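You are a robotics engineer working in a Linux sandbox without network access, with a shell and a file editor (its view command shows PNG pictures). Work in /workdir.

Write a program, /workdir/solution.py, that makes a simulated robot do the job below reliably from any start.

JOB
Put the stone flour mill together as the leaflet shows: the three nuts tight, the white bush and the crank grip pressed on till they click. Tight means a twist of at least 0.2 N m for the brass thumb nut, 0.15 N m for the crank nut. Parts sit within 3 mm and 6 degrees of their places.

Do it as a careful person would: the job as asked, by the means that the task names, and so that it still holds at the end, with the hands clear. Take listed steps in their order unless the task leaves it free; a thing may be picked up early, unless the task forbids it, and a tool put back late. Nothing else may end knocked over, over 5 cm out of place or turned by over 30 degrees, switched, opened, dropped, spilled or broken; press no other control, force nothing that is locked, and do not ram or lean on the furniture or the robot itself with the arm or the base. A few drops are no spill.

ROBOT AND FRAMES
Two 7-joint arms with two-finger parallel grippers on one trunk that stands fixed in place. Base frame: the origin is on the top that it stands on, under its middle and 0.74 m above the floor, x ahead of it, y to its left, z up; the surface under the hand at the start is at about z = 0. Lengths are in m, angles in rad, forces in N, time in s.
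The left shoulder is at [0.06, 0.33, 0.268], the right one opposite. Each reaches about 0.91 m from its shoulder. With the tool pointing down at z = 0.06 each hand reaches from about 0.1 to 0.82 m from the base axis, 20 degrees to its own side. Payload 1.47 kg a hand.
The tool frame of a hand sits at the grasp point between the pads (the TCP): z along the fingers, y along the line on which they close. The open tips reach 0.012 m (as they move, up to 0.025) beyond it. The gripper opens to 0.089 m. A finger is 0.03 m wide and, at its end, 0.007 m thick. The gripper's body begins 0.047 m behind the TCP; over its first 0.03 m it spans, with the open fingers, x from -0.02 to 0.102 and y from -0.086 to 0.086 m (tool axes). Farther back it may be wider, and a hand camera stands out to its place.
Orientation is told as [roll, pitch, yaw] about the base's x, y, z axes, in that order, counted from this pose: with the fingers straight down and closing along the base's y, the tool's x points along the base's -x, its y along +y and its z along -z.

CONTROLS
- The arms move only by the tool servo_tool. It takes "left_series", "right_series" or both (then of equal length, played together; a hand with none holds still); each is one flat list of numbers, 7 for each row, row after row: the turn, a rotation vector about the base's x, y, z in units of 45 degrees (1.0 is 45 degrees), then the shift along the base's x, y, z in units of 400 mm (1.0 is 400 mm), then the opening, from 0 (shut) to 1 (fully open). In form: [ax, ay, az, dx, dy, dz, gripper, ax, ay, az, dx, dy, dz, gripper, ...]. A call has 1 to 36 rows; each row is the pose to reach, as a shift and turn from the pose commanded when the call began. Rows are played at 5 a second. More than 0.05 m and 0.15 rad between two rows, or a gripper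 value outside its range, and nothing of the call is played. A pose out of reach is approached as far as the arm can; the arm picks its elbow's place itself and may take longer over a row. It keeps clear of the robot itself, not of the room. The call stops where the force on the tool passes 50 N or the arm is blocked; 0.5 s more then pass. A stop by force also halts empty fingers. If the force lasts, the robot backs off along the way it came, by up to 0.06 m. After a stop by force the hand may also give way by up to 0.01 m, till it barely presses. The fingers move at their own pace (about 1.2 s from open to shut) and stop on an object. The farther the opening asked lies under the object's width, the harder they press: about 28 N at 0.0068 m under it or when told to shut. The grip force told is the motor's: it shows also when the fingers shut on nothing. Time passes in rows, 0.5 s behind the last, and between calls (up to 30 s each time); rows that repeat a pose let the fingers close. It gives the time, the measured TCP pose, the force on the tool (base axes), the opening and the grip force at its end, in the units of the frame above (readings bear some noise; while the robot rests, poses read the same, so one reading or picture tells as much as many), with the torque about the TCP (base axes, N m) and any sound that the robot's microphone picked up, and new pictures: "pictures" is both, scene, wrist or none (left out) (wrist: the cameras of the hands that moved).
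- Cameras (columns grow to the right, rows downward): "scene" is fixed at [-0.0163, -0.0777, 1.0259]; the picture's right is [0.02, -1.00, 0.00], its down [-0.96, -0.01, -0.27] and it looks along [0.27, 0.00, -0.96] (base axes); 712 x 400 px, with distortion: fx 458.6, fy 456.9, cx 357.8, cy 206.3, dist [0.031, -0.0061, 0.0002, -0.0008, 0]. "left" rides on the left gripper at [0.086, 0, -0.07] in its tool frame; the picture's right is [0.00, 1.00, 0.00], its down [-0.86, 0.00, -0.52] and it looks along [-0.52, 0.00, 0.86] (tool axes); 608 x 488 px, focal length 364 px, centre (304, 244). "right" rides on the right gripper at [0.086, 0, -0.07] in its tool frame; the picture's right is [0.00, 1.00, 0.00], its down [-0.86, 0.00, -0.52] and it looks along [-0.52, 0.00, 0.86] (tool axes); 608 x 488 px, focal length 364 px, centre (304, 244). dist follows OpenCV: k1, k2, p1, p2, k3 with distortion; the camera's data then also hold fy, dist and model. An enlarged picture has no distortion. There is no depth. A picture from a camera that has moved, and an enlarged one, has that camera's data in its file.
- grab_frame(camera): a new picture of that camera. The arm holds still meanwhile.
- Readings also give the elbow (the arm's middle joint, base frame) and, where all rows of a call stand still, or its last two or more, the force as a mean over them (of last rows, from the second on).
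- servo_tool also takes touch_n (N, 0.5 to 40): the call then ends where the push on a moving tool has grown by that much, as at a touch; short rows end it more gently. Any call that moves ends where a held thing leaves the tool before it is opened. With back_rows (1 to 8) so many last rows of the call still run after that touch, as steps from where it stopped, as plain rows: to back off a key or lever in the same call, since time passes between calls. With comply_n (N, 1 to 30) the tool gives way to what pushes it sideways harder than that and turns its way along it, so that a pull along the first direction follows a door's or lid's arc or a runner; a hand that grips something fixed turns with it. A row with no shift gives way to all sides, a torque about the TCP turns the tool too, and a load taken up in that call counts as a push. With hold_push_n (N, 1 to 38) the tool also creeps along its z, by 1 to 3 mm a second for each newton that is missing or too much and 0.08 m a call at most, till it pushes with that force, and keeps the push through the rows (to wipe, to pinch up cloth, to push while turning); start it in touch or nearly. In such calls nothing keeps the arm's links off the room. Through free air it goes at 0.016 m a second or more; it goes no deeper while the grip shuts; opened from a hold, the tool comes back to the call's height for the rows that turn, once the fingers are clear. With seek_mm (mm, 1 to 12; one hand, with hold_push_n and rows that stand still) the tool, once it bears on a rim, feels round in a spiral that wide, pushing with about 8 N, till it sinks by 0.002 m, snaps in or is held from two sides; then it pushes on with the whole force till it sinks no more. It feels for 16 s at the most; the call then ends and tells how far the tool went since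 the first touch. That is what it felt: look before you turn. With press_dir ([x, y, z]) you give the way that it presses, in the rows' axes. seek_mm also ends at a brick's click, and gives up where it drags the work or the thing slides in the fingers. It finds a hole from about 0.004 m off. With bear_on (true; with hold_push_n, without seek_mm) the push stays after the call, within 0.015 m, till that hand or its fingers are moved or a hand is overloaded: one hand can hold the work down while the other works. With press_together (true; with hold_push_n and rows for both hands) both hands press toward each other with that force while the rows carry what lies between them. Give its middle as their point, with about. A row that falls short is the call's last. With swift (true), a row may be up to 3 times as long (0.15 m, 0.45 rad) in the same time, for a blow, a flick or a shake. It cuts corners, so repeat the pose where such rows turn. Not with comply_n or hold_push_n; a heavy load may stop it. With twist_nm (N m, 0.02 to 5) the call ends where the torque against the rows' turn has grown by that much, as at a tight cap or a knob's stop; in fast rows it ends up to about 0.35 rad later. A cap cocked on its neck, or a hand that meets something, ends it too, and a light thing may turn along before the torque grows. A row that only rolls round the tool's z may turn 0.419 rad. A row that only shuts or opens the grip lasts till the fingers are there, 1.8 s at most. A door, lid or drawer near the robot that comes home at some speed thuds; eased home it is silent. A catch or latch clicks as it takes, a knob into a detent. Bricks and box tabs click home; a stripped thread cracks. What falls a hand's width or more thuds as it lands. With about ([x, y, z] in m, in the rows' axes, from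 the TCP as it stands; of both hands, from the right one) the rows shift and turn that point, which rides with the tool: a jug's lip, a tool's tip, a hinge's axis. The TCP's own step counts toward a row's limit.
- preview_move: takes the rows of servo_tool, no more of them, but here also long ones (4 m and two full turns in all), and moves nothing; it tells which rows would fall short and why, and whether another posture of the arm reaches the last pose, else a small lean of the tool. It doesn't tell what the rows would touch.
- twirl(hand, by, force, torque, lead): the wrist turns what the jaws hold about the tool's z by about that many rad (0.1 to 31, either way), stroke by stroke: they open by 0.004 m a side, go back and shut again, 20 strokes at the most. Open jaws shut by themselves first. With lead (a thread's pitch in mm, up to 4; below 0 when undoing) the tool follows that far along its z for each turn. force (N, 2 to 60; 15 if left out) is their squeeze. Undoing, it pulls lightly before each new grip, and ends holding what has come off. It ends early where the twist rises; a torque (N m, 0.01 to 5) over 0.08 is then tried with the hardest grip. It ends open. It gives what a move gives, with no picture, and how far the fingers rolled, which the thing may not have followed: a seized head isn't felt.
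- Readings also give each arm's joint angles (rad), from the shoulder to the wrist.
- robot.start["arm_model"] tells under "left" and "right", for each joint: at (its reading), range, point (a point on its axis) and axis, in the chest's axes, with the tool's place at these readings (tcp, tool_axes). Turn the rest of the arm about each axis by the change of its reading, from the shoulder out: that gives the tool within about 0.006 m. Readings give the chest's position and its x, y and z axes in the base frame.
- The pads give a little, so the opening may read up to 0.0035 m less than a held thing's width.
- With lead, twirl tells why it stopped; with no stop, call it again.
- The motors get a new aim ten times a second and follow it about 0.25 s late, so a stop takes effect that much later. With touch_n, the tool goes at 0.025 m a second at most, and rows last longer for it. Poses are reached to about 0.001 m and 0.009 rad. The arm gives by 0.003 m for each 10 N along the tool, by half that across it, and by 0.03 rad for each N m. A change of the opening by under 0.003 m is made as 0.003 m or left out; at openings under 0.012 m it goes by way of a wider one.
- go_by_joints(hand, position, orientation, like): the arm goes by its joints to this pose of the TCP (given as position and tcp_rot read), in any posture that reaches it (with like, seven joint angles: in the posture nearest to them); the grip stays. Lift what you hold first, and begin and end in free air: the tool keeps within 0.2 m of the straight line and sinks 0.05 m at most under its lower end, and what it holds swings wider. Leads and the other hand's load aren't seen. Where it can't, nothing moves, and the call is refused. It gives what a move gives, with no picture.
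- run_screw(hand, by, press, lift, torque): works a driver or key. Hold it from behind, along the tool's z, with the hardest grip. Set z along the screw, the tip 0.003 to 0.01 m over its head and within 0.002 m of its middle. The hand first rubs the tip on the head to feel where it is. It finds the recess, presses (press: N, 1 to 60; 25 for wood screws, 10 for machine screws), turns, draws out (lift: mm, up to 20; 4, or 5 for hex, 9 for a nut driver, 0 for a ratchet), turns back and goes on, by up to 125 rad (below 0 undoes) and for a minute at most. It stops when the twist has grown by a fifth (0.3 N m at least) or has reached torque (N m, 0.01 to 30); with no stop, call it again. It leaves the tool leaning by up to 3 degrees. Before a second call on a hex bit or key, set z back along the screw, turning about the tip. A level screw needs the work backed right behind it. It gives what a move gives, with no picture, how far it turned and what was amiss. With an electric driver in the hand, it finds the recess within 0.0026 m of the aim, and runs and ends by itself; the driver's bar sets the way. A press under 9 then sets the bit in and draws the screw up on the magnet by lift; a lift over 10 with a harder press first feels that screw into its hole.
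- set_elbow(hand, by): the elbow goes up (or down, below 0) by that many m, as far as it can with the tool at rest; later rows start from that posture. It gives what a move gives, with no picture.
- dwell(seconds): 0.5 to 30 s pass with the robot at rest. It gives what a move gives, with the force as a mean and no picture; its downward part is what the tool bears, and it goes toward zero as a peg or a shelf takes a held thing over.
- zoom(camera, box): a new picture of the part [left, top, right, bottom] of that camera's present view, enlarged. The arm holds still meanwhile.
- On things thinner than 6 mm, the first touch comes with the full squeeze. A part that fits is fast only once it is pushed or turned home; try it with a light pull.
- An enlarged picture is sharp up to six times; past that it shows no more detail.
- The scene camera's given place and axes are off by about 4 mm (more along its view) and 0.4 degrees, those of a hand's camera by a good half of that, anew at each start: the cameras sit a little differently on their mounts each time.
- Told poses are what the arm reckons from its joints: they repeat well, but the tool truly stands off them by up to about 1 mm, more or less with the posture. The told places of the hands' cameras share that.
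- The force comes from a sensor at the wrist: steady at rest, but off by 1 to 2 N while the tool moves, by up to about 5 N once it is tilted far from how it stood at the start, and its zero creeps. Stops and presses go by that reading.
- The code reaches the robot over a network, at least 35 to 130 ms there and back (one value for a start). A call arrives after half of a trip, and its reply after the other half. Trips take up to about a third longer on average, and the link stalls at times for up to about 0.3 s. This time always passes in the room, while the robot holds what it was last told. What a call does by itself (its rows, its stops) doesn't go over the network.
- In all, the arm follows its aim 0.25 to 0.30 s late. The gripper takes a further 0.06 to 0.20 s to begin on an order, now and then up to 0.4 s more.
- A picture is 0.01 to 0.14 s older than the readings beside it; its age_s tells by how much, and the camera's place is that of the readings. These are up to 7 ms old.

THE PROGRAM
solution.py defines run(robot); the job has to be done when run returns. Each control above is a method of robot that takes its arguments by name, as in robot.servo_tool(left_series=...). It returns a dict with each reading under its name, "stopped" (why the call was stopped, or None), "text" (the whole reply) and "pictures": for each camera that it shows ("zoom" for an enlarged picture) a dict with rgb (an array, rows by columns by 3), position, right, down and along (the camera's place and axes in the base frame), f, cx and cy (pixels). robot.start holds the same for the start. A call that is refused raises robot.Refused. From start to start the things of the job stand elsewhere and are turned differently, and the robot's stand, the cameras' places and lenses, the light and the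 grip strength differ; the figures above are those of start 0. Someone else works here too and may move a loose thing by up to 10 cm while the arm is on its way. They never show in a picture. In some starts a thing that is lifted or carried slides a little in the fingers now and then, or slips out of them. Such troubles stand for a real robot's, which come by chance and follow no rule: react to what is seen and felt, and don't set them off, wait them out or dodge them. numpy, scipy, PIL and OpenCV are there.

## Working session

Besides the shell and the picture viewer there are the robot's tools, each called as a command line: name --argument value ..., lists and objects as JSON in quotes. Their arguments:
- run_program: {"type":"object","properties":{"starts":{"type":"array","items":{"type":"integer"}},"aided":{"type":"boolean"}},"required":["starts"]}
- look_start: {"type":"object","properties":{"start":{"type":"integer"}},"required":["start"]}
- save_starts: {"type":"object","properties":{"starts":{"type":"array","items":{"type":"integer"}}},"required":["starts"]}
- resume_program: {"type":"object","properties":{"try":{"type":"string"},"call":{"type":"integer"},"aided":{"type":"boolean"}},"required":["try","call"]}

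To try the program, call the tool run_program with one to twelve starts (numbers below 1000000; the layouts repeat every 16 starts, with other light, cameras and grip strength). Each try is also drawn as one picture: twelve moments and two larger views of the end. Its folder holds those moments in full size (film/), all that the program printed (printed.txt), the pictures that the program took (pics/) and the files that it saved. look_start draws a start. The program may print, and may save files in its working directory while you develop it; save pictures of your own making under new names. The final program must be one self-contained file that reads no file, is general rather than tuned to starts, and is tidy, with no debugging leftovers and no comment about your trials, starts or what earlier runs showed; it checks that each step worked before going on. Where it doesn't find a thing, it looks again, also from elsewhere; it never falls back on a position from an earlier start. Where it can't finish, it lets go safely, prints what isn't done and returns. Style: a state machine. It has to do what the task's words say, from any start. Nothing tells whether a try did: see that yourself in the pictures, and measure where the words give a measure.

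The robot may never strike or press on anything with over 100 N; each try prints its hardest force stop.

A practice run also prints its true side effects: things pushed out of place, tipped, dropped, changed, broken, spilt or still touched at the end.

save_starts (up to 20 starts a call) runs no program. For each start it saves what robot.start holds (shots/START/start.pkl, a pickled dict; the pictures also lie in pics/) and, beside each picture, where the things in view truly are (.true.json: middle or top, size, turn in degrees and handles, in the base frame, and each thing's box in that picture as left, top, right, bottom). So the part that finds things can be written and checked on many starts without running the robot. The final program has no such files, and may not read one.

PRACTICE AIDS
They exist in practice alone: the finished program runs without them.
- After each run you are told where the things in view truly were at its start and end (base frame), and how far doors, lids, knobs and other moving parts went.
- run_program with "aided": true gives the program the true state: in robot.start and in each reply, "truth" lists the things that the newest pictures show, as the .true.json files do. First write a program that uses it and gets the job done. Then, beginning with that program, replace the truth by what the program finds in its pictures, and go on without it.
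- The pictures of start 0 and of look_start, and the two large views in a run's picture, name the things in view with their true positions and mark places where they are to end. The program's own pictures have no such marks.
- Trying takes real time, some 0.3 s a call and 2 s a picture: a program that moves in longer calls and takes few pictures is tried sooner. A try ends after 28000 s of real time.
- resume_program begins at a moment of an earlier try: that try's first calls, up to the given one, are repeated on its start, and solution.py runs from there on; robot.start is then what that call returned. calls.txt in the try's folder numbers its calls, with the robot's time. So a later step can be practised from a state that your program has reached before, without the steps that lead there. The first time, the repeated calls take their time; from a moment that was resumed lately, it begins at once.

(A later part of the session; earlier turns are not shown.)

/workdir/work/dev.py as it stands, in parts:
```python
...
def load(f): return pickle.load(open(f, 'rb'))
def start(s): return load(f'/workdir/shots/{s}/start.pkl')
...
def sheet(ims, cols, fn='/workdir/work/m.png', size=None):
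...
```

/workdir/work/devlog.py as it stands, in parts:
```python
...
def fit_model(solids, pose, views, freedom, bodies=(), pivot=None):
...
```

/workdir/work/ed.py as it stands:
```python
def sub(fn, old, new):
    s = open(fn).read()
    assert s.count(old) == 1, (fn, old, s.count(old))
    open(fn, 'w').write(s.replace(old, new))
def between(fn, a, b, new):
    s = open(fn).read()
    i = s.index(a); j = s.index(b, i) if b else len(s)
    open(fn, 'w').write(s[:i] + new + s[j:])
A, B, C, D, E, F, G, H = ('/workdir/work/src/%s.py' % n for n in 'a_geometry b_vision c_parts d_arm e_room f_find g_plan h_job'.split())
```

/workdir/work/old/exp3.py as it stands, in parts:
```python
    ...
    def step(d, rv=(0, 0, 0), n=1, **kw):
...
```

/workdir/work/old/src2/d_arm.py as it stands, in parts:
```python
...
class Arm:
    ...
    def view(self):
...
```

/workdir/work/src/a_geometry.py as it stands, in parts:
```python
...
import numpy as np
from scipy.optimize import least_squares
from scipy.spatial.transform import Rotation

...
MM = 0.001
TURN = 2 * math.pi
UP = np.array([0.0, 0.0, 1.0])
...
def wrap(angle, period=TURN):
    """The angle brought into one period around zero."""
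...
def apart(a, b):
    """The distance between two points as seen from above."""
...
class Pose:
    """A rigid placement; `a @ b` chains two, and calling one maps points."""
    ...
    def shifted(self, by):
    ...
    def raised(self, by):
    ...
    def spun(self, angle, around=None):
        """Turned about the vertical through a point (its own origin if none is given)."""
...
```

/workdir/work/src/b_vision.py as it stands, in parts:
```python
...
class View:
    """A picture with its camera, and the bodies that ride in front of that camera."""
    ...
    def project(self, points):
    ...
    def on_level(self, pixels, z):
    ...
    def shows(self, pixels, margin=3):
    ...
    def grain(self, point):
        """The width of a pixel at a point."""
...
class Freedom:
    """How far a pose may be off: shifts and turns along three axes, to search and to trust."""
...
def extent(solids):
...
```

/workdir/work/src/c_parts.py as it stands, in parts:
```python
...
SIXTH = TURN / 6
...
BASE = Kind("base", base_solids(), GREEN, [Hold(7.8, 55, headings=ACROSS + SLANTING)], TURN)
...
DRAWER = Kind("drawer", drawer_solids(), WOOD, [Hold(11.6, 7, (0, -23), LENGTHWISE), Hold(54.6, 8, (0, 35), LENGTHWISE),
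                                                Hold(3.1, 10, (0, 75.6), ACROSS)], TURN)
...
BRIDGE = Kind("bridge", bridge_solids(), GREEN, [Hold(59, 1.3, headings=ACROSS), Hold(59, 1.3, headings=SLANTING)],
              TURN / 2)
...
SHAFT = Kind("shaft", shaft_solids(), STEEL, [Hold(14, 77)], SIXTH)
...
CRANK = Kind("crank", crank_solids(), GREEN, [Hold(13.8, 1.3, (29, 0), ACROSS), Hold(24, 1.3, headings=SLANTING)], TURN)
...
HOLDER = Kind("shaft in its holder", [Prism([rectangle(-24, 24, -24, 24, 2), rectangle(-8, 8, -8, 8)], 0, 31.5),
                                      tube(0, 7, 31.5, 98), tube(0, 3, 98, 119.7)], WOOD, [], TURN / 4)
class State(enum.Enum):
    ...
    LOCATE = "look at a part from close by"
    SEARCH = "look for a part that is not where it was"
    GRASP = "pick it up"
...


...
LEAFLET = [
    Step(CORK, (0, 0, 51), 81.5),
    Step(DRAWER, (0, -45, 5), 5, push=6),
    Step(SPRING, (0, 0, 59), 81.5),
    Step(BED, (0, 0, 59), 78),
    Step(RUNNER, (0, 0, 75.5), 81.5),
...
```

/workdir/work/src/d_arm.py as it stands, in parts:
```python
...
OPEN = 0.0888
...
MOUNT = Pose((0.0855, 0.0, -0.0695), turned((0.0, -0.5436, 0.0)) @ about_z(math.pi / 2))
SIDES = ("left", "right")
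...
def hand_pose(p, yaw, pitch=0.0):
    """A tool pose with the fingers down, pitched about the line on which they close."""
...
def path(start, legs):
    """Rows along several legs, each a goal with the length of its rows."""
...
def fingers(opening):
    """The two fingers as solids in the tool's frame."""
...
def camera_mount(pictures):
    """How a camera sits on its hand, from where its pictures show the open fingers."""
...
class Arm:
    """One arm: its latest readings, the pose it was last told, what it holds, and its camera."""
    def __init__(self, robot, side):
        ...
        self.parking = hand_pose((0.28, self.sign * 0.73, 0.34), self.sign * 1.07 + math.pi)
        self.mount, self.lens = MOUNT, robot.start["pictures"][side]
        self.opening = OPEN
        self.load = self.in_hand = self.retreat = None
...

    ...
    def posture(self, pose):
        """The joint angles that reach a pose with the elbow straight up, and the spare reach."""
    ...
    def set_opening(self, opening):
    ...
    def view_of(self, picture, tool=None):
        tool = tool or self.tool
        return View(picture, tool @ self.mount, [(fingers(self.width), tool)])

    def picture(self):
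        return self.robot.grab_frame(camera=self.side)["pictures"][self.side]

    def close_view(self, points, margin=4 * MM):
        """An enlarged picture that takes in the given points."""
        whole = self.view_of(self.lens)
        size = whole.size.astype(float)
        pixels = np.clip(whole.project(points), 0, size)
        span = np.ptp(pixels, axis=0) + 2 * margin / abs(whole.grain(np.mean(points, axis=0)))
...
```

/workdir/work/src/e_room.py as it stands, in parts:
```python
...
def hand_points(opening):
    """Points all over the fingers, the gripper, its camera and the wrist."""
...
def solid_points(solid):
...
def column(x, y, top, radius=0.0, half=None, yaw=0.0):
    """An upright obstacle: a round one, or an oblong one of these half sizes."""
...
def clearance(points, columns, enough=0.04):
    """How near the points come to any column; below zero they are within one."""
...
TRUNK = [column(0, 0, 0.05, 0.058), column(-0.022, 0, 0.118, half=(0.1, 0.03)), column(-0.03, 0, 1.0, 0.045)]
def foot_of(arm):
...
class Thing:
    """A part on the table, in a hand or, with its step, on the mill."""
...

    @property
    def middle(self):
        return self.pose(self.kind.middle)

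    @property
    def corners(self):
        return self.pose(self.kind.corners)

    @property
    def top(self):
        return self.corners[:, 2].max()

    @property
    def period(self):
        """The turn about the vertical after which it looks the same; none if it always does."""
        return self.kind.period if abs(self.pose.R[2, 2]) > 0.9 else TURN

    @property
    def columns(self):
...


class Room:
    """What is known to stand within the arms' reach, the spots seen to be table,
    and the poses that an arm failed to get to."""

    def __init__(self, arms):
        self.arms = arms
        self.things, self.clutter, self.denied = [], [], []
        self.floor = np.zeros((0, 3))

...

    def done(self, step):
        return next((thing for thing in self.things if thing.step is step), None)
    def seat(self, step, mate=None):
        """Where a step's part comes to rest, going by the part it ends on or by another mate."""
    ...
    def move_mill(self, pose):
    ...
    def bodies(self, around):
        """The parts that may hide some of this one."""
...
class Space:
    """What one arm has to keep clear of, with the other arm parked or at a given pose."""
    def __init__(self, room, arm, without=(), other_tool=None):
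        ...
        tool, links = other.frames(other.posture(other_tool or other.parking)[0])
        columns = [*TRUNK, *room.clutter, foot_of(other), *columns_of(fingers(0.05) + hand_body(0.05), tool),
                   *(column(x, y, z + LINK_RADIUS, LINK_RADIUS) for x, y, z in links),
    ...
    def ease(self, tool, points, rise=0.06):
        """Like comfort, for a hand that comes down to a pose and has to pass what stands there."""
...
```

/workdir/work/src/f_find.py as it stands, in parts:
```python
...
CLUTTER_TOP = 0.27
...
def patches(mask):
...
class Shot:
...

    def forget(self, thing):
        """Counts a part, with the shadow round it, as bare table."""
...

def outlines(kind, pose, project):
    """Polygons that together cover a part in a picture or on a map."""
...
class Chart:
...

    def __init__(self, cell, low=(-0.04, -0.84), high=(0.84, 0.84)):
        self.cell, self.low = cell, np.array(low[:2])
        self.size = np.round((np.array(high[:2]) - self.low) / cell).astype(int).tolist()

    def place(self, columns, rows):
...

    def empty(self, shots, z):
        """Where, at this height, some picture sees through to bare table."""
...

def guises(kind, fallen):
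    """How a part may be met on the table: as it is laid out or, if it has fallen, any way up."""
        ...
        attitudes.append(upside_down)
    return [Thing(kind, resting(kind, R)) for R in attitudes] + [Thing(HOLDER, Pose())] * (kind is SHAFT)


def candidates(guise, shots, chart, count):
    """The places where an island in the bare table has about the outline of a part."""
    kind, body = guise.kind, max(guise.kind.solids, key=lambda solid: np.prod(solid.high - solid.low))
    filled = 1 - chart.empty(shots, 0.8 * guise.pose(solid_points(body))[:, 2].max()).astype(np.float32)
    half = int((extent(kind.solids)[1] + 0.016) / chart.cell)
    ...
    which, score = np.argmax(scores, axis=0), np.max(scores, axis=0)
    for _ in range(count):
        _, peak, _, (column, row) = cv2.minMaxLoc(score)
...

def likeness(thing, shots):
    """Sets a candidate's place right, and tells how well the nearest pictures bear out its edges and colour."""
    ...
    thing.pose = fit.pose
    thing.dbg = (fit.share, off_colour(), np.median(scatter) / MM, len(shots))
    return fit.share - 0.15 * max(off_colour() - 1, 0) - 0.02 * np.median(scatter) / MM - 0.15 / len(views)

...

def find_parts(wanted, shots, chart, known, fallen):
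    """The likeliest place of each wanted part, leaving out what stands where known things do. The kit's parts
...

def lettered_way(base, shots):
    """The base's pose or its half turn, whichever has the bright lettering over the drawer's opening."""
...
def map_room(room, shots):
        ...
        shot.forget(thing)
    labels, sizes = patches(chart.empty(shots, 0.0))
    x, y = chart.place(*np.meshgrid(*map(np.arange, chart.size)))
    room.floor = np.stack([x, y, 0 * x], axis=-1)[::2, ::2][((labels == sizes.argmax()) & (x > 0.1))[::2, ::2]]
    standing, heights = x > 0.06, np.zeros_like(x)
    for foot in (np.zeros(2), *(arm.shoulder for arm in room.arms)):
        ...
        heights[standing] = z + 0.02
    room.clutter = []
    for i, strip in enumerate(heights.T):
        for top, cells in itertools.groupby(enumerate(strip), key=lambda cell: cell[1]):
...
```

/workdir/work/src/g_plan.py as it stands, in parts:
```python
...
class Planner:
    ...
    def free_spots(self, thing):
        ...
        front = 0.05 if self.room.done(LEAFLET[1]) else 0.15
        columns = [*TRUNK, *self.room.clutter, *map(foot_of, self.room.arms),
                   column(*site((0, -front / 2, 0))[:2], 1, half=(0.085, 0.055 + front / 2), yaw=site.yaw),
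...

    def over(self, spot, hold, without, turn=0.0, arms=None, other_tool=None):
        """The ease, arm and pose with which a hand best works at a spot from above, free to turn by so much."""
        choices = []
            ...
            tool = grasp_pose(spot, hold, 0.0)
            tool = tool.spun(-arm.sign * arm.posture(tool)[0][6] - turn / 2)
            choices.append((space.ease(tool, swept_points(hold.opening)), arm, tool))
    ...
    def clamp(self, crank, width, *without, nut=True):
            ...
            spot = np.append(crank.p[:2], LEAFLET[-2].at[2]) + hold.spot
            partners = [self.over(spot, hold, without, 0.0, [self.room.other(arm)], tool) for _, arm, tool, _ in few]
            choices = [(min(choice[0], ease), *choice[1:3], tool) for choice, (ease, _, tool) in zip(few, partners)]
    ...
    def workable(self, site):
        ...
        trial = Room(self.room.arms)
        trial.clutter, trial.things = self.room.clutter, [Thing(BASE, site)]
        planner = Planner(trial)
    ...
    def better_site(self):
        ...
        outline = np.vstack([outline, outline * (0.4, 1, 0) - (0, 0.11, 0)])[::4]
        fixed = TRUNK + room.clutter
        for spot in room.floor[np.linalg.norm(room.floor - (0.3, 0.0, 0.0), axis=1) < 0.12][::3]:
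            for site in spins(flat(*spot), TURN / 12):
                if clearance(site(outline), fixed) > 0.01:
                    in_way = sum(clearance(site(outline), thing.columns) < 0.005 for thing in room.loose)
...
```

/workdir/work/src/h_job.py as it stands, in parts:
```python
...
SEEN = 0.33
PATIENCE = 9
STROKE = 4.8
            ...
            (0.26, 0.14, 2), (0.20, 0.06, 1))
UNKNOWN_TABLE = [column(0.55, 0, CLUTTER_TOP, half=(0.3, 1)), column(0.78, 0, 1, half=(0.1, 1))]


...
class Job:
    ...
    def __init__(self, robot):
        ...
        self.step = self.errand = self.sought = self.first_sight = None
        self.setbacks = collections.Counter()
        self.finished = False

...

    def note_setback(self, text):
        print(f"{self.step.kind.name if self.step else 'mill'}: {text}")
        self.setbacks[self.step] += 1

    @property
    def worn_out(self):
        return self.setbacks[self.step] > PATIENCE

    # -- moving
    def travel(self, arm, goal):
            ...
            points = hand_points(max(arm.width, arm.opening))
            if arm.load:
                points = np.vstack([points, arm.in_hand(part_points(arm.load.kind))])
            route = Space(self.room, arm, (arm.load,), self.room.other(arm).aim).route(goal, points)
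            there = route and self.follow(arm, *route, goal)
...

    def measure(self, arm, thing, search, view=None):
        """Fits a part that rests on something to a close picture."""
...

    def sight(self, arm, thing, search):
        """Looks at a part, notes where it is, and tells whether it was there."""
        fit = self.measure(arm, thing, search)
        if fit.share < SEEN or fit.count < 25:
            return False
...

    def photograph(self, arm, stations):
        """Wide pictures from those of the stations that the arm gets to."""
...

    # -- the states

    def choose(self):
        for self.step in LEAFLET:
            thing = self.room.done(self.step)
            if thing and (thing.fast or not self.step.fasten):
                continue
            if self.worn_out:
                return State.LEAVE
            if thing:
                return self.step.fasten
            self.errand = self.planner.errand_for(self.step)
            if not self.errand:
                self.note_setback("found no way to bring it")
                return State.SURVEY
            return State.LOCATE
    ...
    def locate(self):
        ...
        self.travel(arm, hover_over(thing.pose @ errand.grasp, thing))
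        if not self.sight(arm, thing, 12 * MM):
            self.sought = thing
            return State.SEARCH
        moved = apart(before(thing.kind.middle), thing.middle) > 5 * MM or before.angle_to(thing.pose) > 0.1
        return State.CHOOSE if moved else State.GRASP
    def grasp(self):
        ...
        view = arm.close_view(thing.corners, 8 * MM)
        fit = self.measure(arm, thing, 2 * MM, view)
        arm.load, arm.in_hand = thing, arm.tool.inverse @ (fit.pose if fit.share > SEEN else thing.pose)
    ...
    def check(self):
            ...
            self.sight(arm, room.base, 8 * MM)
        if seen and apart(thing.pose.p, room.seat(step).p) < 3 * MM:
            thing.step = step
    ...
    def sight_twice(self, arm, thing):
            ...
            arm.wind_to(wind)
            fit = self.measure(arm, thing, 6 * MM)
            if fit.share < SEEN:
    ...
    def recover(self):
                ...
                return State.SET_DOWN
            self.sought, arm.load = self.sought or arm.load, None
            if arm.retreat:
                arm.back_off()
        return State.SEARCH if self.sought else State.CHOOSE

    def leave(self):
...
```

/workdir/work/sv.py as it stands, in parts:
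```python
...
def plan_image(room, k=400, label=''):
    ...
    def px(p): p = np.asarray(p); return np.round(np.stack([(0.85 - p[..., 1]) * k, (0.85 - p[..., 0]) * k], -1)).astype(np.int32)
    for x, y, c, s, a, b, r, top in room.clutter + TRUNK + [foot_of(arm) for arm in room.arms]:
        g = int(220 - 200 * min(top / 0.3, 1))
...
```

View /workdir/work/m.png

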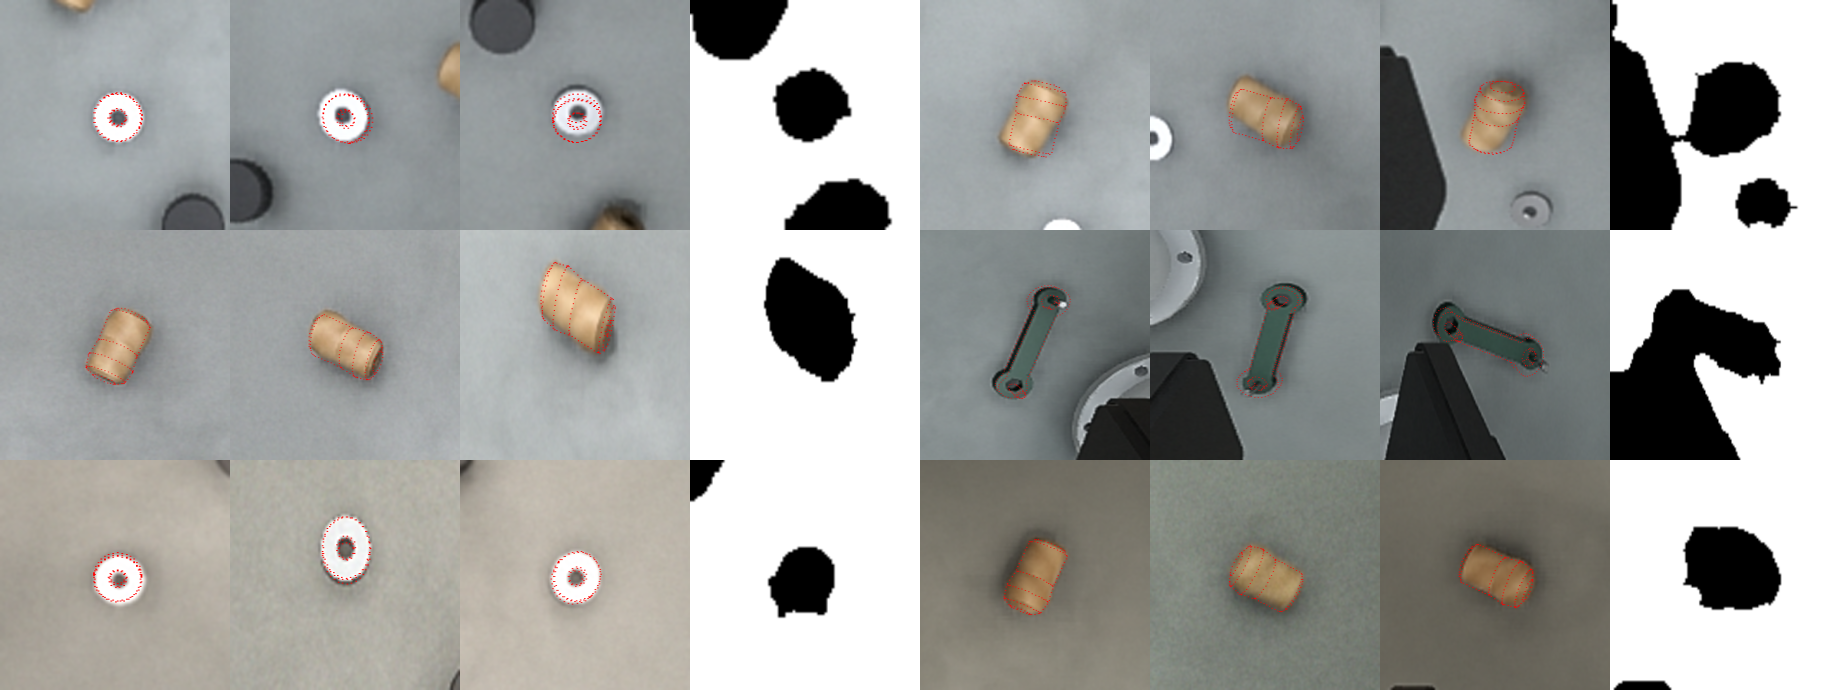

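```bash
cd /workdir/work; cat > e3.py <<'EOF'
from ed import *
sub(F, "def candidates(guise, shots, chart, count):", "def candidates(guise, shots, chart):")
sub(F, '''"""The places where an island in the bare table has about the outline of a part."""''', '''"""The places where an island in the bare table has about the outline of a part, the likeliest first."""''')
sub(F, "0.8 * guise.pose(solid_points(body))[:, 2].max()", "0.7 * guise.pose(solid_points(body))[:, 2].max()")
between(F, "    for _ in range(count):", "def likeness", '''    while score.max() > 0.3:
        _, peak, _, (column, row) = cv2.minMaxLoc(score)
        cv2.circle(score, (column, row), int(0.016 / chart.cell), 0.0, -1)
        yield peak, Thing(kind, poses[which[row, column]].shifted((*chart.place(column, row), 0)))


''')
between(F, "def find_parts", "def lettered_way", '''def find_parts(wanted, shots, chart, known, fallen, least=0.7):
    """The likeliest place of each wanted part, leaving out what stands where known things do. The kit's parts
    lie together, so what lies far from the rest counts for less."""
    found, things, wanted = [], [], list(wanted)
    for kind in dict.fromkeys(wanted):
        for guise in guises(kind, fallen):
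            fresh = ((shape, thing) for shape, thing in candidates(guise, shots, chart)
                     if not any(overlap(thing, other) for other in known))
            for shape, thing in itertools.islice(fresh, int(8 + 0.2 / extent(kind.solids)[1])):
                found.append((likeness(thing, shots) + 0.5 * shape - 0.1 * (thing.pose.lean > 3), kind, thing)); thing.shape = shape; thing.score = found[-1][0]
    found.sort(key=lambda entry: -entry[0])
    find_parts.found = [(a, c) for a, b, c in found]
    centre = np.median([thing.middle for thing in known or [entry[2] for entry in found[:12]]] or [UP], axis=0)
    found = [(score - max(apart(thing.middle, centre) - 0.45, 0), kind, thing) for score, kind, thing in found]
    for score, kind, thing in sorted(found, key=lambda entry: -entry[0]):
        if score > least and kind in wanted and not any(overlap(thing, other) for other in things):
            wanted.remove(kind)
            things.append(thing)
    return things


''')
sub(F, '''    return [Thing(kind, resting(kind, R)) for R in attitudes] + [Thing(HOLDER, Pose())] * (kind is SHAFT)''',
'''    return [Thing(kind, resting(kind, R)) for R in attitudes] + [Thing(HOLDER, Pose())] * (kind is SHAFT)''')
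sub(F, '''    room.clutter = []
''', '''    room.clutter = [column(room.floor[:, 0].max() + 0.11, 0, 1, half=(0.1, 1))]
''')
sub(E, '''        self.things, self.clutter, self.denied = [], [], []
''', '''        self.things, self.clutter, self.holder, self.denied = [], [], [], []
''')
sub(E, '''    def done(self, step):''', '''    @property
    def fixed(self):
        """What is not to be moved, as columns."""
        return [*TRUNK, *self.clutter, *self.holder]

    @property
    def missing(self):
        kit = collections.Counter([BASE] + [step.kind for step in LEAFLET])
        return list((kit - collections.Counter(thing.kind for thing in self.things)).elements())

    def add(self, things):
        for thing in things:
            if thing.kind is HOLDER:
                self.holder, thing = thing.columns[:1], Thing(SHAFT, thing.pose.raised(5 * MM))
            self.things.append(thing)

    def done(self, step):''')
sub(E, "columns = [*TRUNK, *room.clutter, foot_of(other),", "columns = [*room.fixed, foot_of(other),")
sub(G, "columns = [*TRUNK, *self.room.clutter, *map(foot_of", "columns = [*self.room.fixed, *map(foot_of")
sub(G, "trial.clutter, trial.things = self.room.clutter, [Thing(BASE, site)]", "trial.clutter, trial.things = self.room.fixed, [Thing(BASE, site)]")
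sub(G, '''        fixed = TRUNK + room.clutter
''', '')
sub(G, "clearance(site(outline), fixed) > 0.01", "clearance(site(outline), room.fixed) > 0.01")
EOF
python3 e3.py; cat > t2.py <<'EOF'
from sv import *
import sys
KIT = [BASE] + [s.kind for s in LEAFLET]; NAMES['drive shaft'] = HOLDER
for s in map(int, sys.argv[1].split(',')):
    albums = new_survey(s); shots = sum(albums, []); T = truths(s); chart = Chart(2 * MM)
    def lacking(): return list((collections.Counter(KIT) - collections.Counter(SHAFT if t.kind is HOLDER else t.kind for t in things)).elements())
    t0 = time.time(); things = find_parts(KIT, shots, chart, [], False, 1.0); out = []; t1 = time.time(); found = find_parts.found
    tilts = camera_tilts(albums, things)
    for album, tilt in zip(albums, tilts):
        for shot in album: shot.view.pose = shot.view.pose @ tilt
    second = [k.name for k in lacking()]
    things += find_parts(lacking(), shots, chart, things, False); found += find_parts.found
    base = next(t for t in things if t.kind is BASE); base.pose = lettered_way(base, shots)
    for th in things:
        tt = [t for t in T if NAMES.get(t['name']) is th.kind]
        d = min([apart(t['centre'], th.middle) for t in tt], default=np.nan) / MM
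        dy = abs(np.degrees(wrap(th.pose.yaw - math.radians(tt[0]['yaw']), th.period))) if tt and th.kind in (BASE, DRAWER, CRANK, BRIDGE, HOLDER) else 0
        rivals = [o for _, o in found if o.kind is th.kind and not any(overlap(o, x) for x in things)]
        rival = max(rivals, key=lambda o: o.score, default=None)
        others = [o for _, o in found if o.kind is not th.kind and overlap(o, th)]
        other = max(others, key=lambda o: o.score, default=None)
        full = len(tt) == max(KIT.count(th.kind), 1)
        if (full and d > 4) or dy > 4 or th.score < 0.92 or (rival and th.score - rival.score < 0.1) or (other and th.score - other.score < 0.1):
            out.append('   %-11s d %4.0f dyaw %.0f score %.2f shape %.2f %s' % (th.kind.name, d, dy, th.score, th.shape, np.round(th.dbg, 2)) + (' rival %.2f sh %.2f %s at %s' % (rival.score, rival.shape, np.round(getattr(rival, 'dbg', 0), 2), rival.middle[:2].round(2)) if rival and th.score - rival.score < 0.15 else '') + (' other %s %.2f' % (other.kind.name, other.score) if other and th.score - other.score < 0.1 else ''))
    print(s, '%.0fs+%.0fs' % (t1 - t0, time.time() - t1), 'second', second, 'MISSING' * bool(lacking()), [k.name for k in lacking()], flush=True)
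    for o in out: print(o)
    pickle.dump([(t.kind.name, t.pose.p, t.pose.R) for t in things], open(f'cache/found{s}.pkl', 'wb'))
    pickle.dump([(t.p, t.R) for t in tilts], open(f'cache/tilts{s}.pkl', 'wb'))
EOF
(python3 t2.py 0,1,2,3,4,5,6,7 > a.txt 2>&1 & python3 t2.py 8,9,10,11,12,13,14,15 > b.txt 2>&1; wait); cat a.txt b.txt
```

```text
0 15s+9s second ['drawer']  []
1 14s+5s second ['crank grip']  []
2 14s+5s second ['spring', 'washer']  []
3 14s+5s second ['washer', 'crank grip']  []
4 14s+4s second ['crank grip']  []
5 14s+7s second ['spring', 'washer']  []
6 14s+6s second ['crank grip']  []
   brass nut   d  223 dyaw 0 score 1.11 shape 0.91 [0.71 0.5  0.01 3.  ] rival 1.02 sh 1.00 [0.72 1.9  1.45 4.  ] at [0.24 0.32]
7 14s+4s second []  []
8 14s+7s second []  []
9 14s+4s second []  []
   bush        d  nan dyaw 0 score 1.06 shape 0.85 [0.69 0.5  1.24 4.  ] other washer 0.99
10 12s+5s second []  []
11 15s+4s second []  []
12 15s+5s second ['bush', 'crank grip']  []
13 17s+5s second ['washer']  []
14 14s+5s second []  []
   crank       d    4 dyaw 180 score 1.12 shape 0.93 [0.77 0.91 3.64 4.  ]
15 14s+4s second []  []
```

```bash
cd /workdir/work; cat > e4.py <<'EOF'
from ed import *
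sub(A, "from scipy.optimize import least_squares\n", "from scipy.optimize import least_squares, linear_sum_assignment\n")
between(F, "def find_parts", "def lettered_way", '''def proposals(kind, known, fallen, shots):
    """Candidates for a part, each with a score, leaving out what stands where known things do."""
    for guise in guises(kind, fallen):
        fresh = ((outline, thing) for outline, thing in candidates(guise, shots, Chart(2 * MM))
                 if not any(overlap(thing, other) for other in known))
        for outline, thing in itertools.islice(fresh, int(8 + 0.2 / extent(kind.solids)[1])):
            yield likeness(thing, shots) + 0.5 * outline - 0.1 * (thing.pose.lean > 3), thing


def find_parts(wanted, known, room, shots, least):
    """Shares the likely places out among the wanted parts. The kit's parts lie together, so what lies far from
    the rest counts for less, and so does a place where a close look did not find the part."""
    found = sorted(((score, kind, thing) for kind in dict.fromkeys(wanted)
                    for score, thing in proposals(kind, known, room.upset, shots) if score > least),
                   key=lambda entry: -entry[0])
    if not found:
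        return []
    centre = np.median([thing.middle for thing in known or [entry[2] for entry in found[:12]]], axis=0)
    places, worth, choices = [], np.zeros((len(wanted), len(found))), {}
    for score, kind, thing in found:
        score -= max(apart(thing.middle, centre) - 0.45, 0) + least
        score -= 0.15 * sum(other.kind is kind and apart(other.middle, thing.middle) < 0.012 for other in room.doubts)
        place = next((i for i, other in enumerate(places) if overlap(thing, other)), len(places))
        places += [thing] * (place == len(places))
        for row in (row for row, other in enumerate(wanted) if other is kind and score > worth[row, place]):
            worth[row, place], choices[row, place] = score, thing
    return [choices[pair] for pair in zip(*linear_sum_assignment(worth, maximize=True)) if pair in choices]


''')
sub(F, '''    thing.dbg = (fit.share, off_colour(), np.median(scatter) / MM, len(shots))
''', '')
sub(F, '''    def forget(self, thing):''', '''    def sees_through(self, thing):
        pixel = self.view.project(thing.middle)
        return bool(self.view.shows(pixel) and self.bare[int(pixel[1]), int(pixel[0])])

    def forget(self, thing):''')
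sub(F, '''    def __init__(self, cell, low=(-0.04, -0.84), high=(0.84, 0.84)):
        self.cell, self.low = cell, np.array(low[:2])
        self.size = np.round((np.array(high[:2]) - self.low) / cell).astype(int).tolist()
''', '''    def __init__(self, cell):
        self.cell, self.low = cell, np.array([-0.04, -0.84])
        self.size = [round(0.88 / cell), round(1.68 / cell)]
''')
sub(E, '''    """What is known to stand within the arms' reach, the spots seen to be table,
    and the poses that an arm failed to get to."""''', '''    """What is known to stand within the arms' reach, the spots seen to be table, the poses that an arm failed
    to get to, the parts that were not where they were thought to be, and whether one may have fallen."""''')
sub(E, '''        self.things, self.clutter, self.holder, self.denied = [], [], [], []
        self.floor = np.zeros((0, 3))
''', '''        self.things, self.clutter, self.holder, self.denied, self.doubts = [], [], [], [], []
        self.floor = np.zeros((0, 3))
        self.upset = False
''')
sub(D, '''        self.mount, self.lens = MOUNT, robot.start["pictures"][side]
''', '''        self.mount, self.lens, self.grey = MOUNT, robot.start["pictures"][side], None
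''')
sub(D, '''        return View(picture, tool @ self.mount, [(fingers(self.width), tool)])
''', '''        return View(picture, tool @ self.mount, [(fingers(self.width), tool)])

    def shots(self, pictures):
        """Shots from wide pictures, each with the tool's pose and the robot's links.
        The first ones also tell how the camera sits and how it shows the table."""
        if self.grey is None:
            self.mount = camera_mount([picture for picture, _, _ in pictures])
            self.grey = table_grey([self.view_of(picture) for picture, _, _ in pictures])
        return [Shot(self.view_of(picture, tool), self.grey, links) for picture, tool, links in pictures]
''')
sub(H, '''UNKNOWN_TABLE = [column(0.55, 0, CLUTTER_TOP, half=(0.3, 1)), column(0.78, 0, 1, half=(0.1, 1))]
''', '''UNKNOWN_TABLE = [column(0.1, 0, 0.15, half=(0.15, 1)), column(0.55, 0, CLUTTER_TOP, half=(0.3, 1)),
                 column(0.78, 0, 1, half=(0.1, 1))]
''')
between(H, "    def photograph", "    # -- the states", '''    def photograph(self, arm):
        """Shots from all over one side of the table, from other places each time."""
        self.take_over(arm)
        if not arm.load:
            arm.set_opening(OPEN)
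        back, aside = 0.02 * (self.surveys % 3), 0.04 * (self.surveys % 2)
        stations = [hand_pose((x - back * (x > 0.4), arm.sign * (y + aside), 0.33 + 0.1 * bool(arm.load)),
                              arm.sign * quarters * TURN / 4, 0.35) for x, y, quarters in STATIONS]
        pictures = []
        for station in sorted(stations, key=lambda station: 0) if apart(arm.aim.p, arm.parking.p) < 0.1 else stations[::-1]:
            if Space(self.room, arm).ease(station, hand_points(OPEN), 0.0) > 0:
                self.travel(arm, station)
                pictures.append((arm.picture(), arm.tool, np.vstack([each.spine for each in self.arms])))
        return arm.shots(pictures)

''')
sub(H, "for station in sorted(stations, key=lambda station: 0) if apart", "for station in stations if apart")
sub(H, '''    def choose(self):
        for self.step in LEAFLET:
''', '''    def survey(self):
        room, sought = self.room, self.sought
        room.clutter = UNKNOWN_TABLE
        order = sorted(self.arms, key=lambda arm: arm is not self.planner.busy)
        albums = [self.photograph(arm) for arm in order]
        shots, held = albums[0] + albums[1], [arm.load for arm in self.arms]
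        for thing in room.loose:
            if thing is sought or (thing not in held and sum(shot.sees_through(thing) for shot in shots) > 1):
                room.things.remove(thing)
        if sought and sought.kind is BASE:
            self.find_mill(shots)
        found = find_parts(room.missing, room.things, room, shots, 1.0)
        if not self.surveys:
            for arm, album, tilt in zip(order, albums, camera_tilts(albums, found)):
                arm.mount = arm.mount @ tilt
                for shot in album:
                    shot.view.pose = shot.view.pose @ tilt
        room.add(found, shots)
        room.add(find_parts(room.missing, room.things, room, shots, 0.7), shots)
        map_room(room, shots)
        self.sought, self.surveys = None, self.surveys + 1
        if room.missing:
            self.note_setback("not found: " + ", ".join(kind.name for kind in room.missing), 3)
            room.upset = True
            return State.LEAVE if self.worn_out else State.SURVEY
        return State.ALIGN if any(held) else State.CHOOSE

    def find_mill(self, shots):
        room = self.room
        for base in find_parts([BASE], room.loose, room, shots, 0.7):
            room.move_mill(lettered_way(base, shots))

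    def search(self):
        self.note_setback(f"the {self.sought.kind.name} is not where it was")
        self.room.doubts.append(Thing(self.sought.kind, self.sought.pose))
        return State.RECOVER if self.worn_out else State.SURVEY

    def choose(self):
        for self.step in LEAFLET:
''')
sub(E, '''    def add(self, things):
        for thing in things:
            if thing.kind is HOLDER:''', '''    def add(self, things, shots):
        for thing in things:
            if thing.kind is BASE:
                thing.pose = lettered_way(thing, shots)
            elif thing.kind is HOLDER:''')
sub(H, '''    def note_setback(self, text):
        print(f"{self.step.kind.name if self.step else 'mill'}: {text}")
        self.setbacks[self.step] += 1

    @property
    def worn_out(self):
        return self.setbacks[self.step] > PATIENCE
''', '''    def note_setback(self, text, weight=1):
        print(f"{self.step.kind.name if self.step else 'mill'}: {text}")
        self.setbacks[self.step] += weight

    @property
    def worn_out(self):
        return self.setbacks[self.step] + self.rounds[self.step] / 4 > PATIENCE
''')
sub(H, '''        self.setbacks = collections.Counter()
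''', '''        self.setbacks, self.rounds, self.surveys = collections.Counter(), collections.Counter(), 0
''')
sub(H, "PATIENCE = 9", "PATIENCE = 12")
sub(H, '''            if self.worn_out:
                return State.LEAVE
            if thing:
''', '''            self.rounds[self.step] += 1
            if self.worn_out:
                return State.LEAVE
            if thing:
''')
sub(H, '''                self.note_setback("found no way to bring it")
''', '''                self.note_setback("found no way to bring it", 3)
''')
between(H, "    def sight(self, arm, thing, search):", "        if fit.share < SEEN or fit.count", '''    def sight(self, arm, thing, search, turns=(0.0,)):
        """Looks at a part, which may be turned by any of these angles; notes where it is,
        and tells whether it was there."""
        view, fits = arm.close_view(thing.corners, search + 2 * MM), []
        for turn in turns:
            fit = self.measure(thing, thing.pose.spun(turn, thing.middle), view, search)
            fits.append((fit.share * (0.96 if turn else 1.0), fit))
        fit = max(fits, key=lambda pair: pair[0])[1]
''')
between(H, "    def measure(self, arm, thing, search, view=None):", "    def sight(self", '''    def measure(self, thing, guess, view, search):
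        """Fits a part that rests on something to a close picture."""
        turns = np.radians(((-8, -4, 0, 4, 8) if search > 5 * MM else (-3, 0, 3)) if thing.period else (0,))
        freedom = Freedom((search, search, 0), (5 * MM, 5 * MM, 0, 0, 0, 0.1 if thing.period else 0),
                          [(0, 0, turn) for turn in turns])
        return fit_model(thing.kind.solids, guess, [view], freedom, self.room.bodies(thing))

''')
sub(H, "fit = self.measure(arm, thing, 2 * MM, view)", "fit = self.measure(thing, thing.pose, view, 2 * MM)")
sub(H, "fit = self.measure(arm, thing, 6 * MM)", "fit = self.measure(thing, thing.pose, arm.close_view(thing.corners, 8 * MM), 6 * MM)")
sub(H, '''        if not self.sight(arm, thing, 12 * MM):
''', '''        alike = {SIXTH: (-SIXTH / 3, SIXTH / 3), TURN: () if thing.kind is BASE else (math.pi,)}.get(thing.period, ())
        if not self.sight(arm, thing, 12 * MM, (0.0, *alike)):
''')
sub(H, '''            self.sought, arm.load = self.sought or arm.load, None
''', '''            if arm.load:
                self.sought, arm.load, self.room.upset = arm.load, None, True
''')
sub(H, "        return State.SEARCH if self.sought else State.CHOOSE\n", "        return State.SEARCH if self.sought and not self.worn_out else State.CHOOSE\n")
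sub(H, '''        self.sought = thing
        return State.CHOOSE if seen else State.SEARCH
''', '''        self.sought = None if seen else thing
        return State.CHOOSE if seen else State.SEARCH
''')
sub(H, '''        if seen and apart(thing.pose.p, room.seat(step).p) < 3 * MM:''', '''        if seen and apart(thing.pose.p, room.seat(step).p) < 3.5 * MM:''')
sub(G, '''    def over(self, spot, hold, without, turn=0.0, arms=None, other_tool=None):
        """The ease, arm and pose with which a hand best works at a spot from above, free to turn by so much."""''', '''    def over(self, spot, hold, without, arms=None, other_tool=None):
        """The ease, arm and pose with which a hand best works at a spot from above, free to turn."""''')
sub(G, "arm.posture(tool)[0][6] - turn / 2)", "arm.posture(tool)[0][6])")
sub(G, "self.over(spot, hold, without, 0.0, [self", "self.over(spot, hold, without, [self")
sub(C, '''    SEARCH = "look for a part that is not where it was"''', '''    SEARCH = "give up the place where a part was thought to be"''')
EOF
python3 e4.py
cat >> sv.py <<'EOF'
def room_of(s):
    rb = FakeRobot(s); room = Room([Arm(rb, side) for side in SIDES]); albums = new_survey(s)
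    for album, tilt in zip(albums, load(f'/workdir/work/cache/tilts{s}.pkl')):
        for shot in album: shot.view.pose = shot.view.pose @ Pose(*tilt)
    shots = sum(albums, [])
    room.add([Thing(KINDS[n], Pose(p, R)) for n, p, R in load(f'/workdir/work/cache/found{s}.pkl')], shots)
    map_room(room, shots)
    return room
def saved_room(s, arms):
    fn = f'/workdir/work/cache/room{s}.pkl'
    if not os.path.exists(fn):
        r = room_of(s); pickle.dump(([(t.kind.name, t.pose.p, t.pose.R) for t in r.things], r.clutter, r.holder, r.floor), open(fn, 'wb'))
    things, clutter, holder, floor = load(fn); room = Room(arms)
    room.things, room.clutter, room.holder, room.floor = [Thing(KINDS[n], Pose(p, R)) for n, p, R in things], clutter, holder, floor
    return room
EOF
sed -i 's/in room.clutter + TRUNK + \[foot_of/in room.fixed + [foot_of/' sv.py
cat > t4.py <<'EOF'
from sv import *
ims=[]
for s in range(16):
    rb = FakeRobot(s); room = saved_room(s, [Arm(rb, side) for side in SIDES]); ims.append(plan_image(room, 280, '%d: %d' % (s, len(room.clutter))))
sheet(ims,4)
EOF
python3 t4.py
```

```text
(no output)
```

View /workdir/work/m.png

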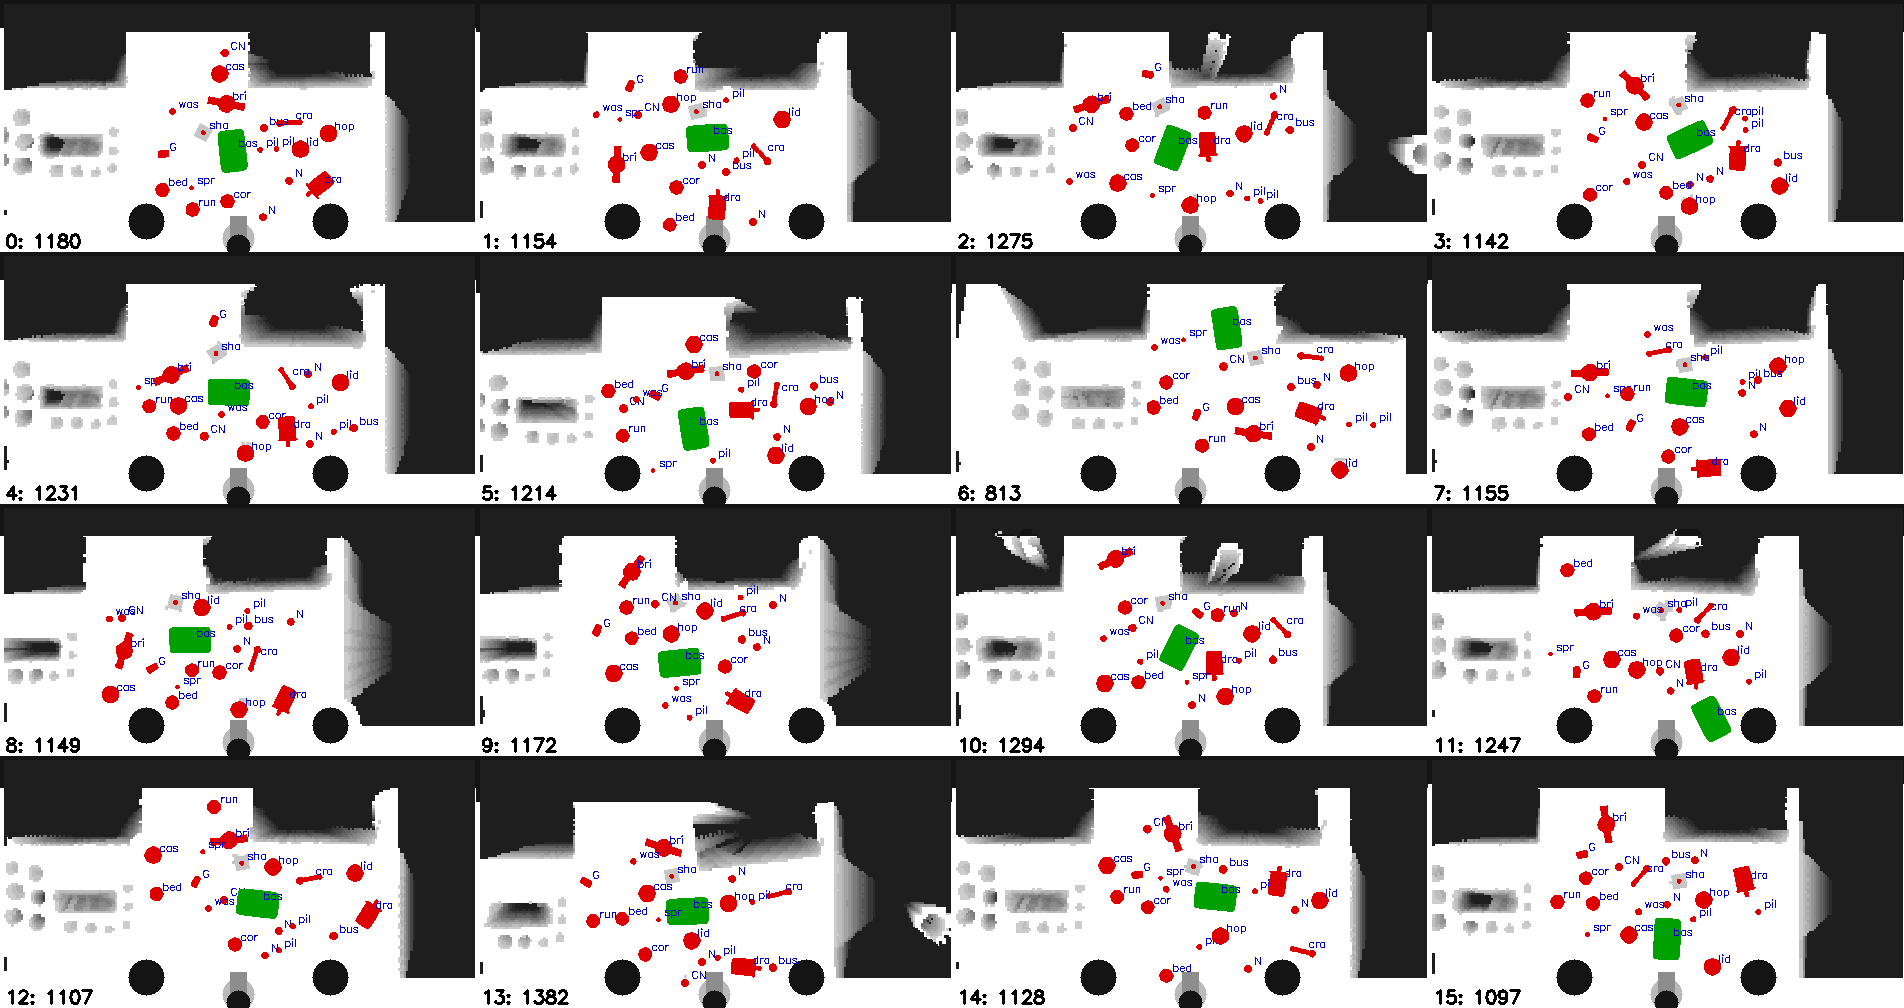

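```bash
cd /workdir/work; cat > e5.py <<'EOF'
from ed import *
between(F, "    def forget(self, thing):", "def outlines", '''    def forget(self, thing):
        """Counts a part, with the shadow round it, as bare table, unless something else hides it."""
        near, round_it = np.zeros((2, *self.bare.shape), np.uint8)
        for outline in outlines(thing.kind, thing.pose, self.view.project):
            for mask, width in ((near, 0.018), (round_it, 0.05)):
                cv2.fillPoly(mask, [outline], 1)
                cv2.polylines(mask, [outline], True, 1, max(1, int(width / max(self.view.grain(thing.pose.p), 1e-4))))
        if 3 * np.sum(self.bare[round_it > near]) > np.sum(round_it > near):
            self.bare |= near


''')
between(F, "    def empty(self, shots, z):", "def guises", '''    def warp(self, view, z):
        """The mapping from a picture to the grid, laid at this height."""
        pixels = (view.size * np.array([(0.3, 0.3), (0.7, 0.3), (0.7, 0.7), (0.3, 0.7)])).astype(np.float32)
        cells = (view.on_level(pixels, z)[:, :2] - self.low) / self.cell
        return cv2.getPerspectiveTransform(pixels, cells.astype(np.float32))

    def empty(self, shots, z):
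        """How many pictures see through each cell, at this height, to bare table."""
        return sum(cv2.warpPerspective(shot.bare, self.warp(shot.view, z), self.size, flags=cv2.INTER_NEAREST)
                   for shot in shots)


''')
sub(F, "filled = 1 - chart.empty(shots, 0.7 * guise.pose(solid_points(body))[:, 2].max()).astype(np.float32)", "filled = np.float32(chart.empty(shots, 0.7 * guise.pose(solid_points(body))[:, 2].max()) == 0)")
between(F, "    labels, sizes = patches(chart.empty(shots, 0.0))", "    standing, heights", '''    labels, sizes = patches(chart.empty(shots, 0.0) > 1)
    table = labels == sizes.argmax()
    for shot in shots:
        shot.bare &= cv2.warpPerspective(cv2.dilate(np.uint8(table), None), chart.warp(shot.view, 0.0),
                                         shot.view.size.tolist(), flags=cv2.INTER_NEAREST | cv2.WARP_INVERSE_MAP)
    x, y = chart.place(*np.meshgrid(*map(np.arange, chart.size)))
    room.floor = np.stack([x, y, 0 * x], axis=-1)[::2, ::2][(table & (x > 0.1))[::2, ::2]]
''')
EOF
python3 e5.py; rm cache/room*.pkl; python3 t4.py
```

```text
(no output)
```

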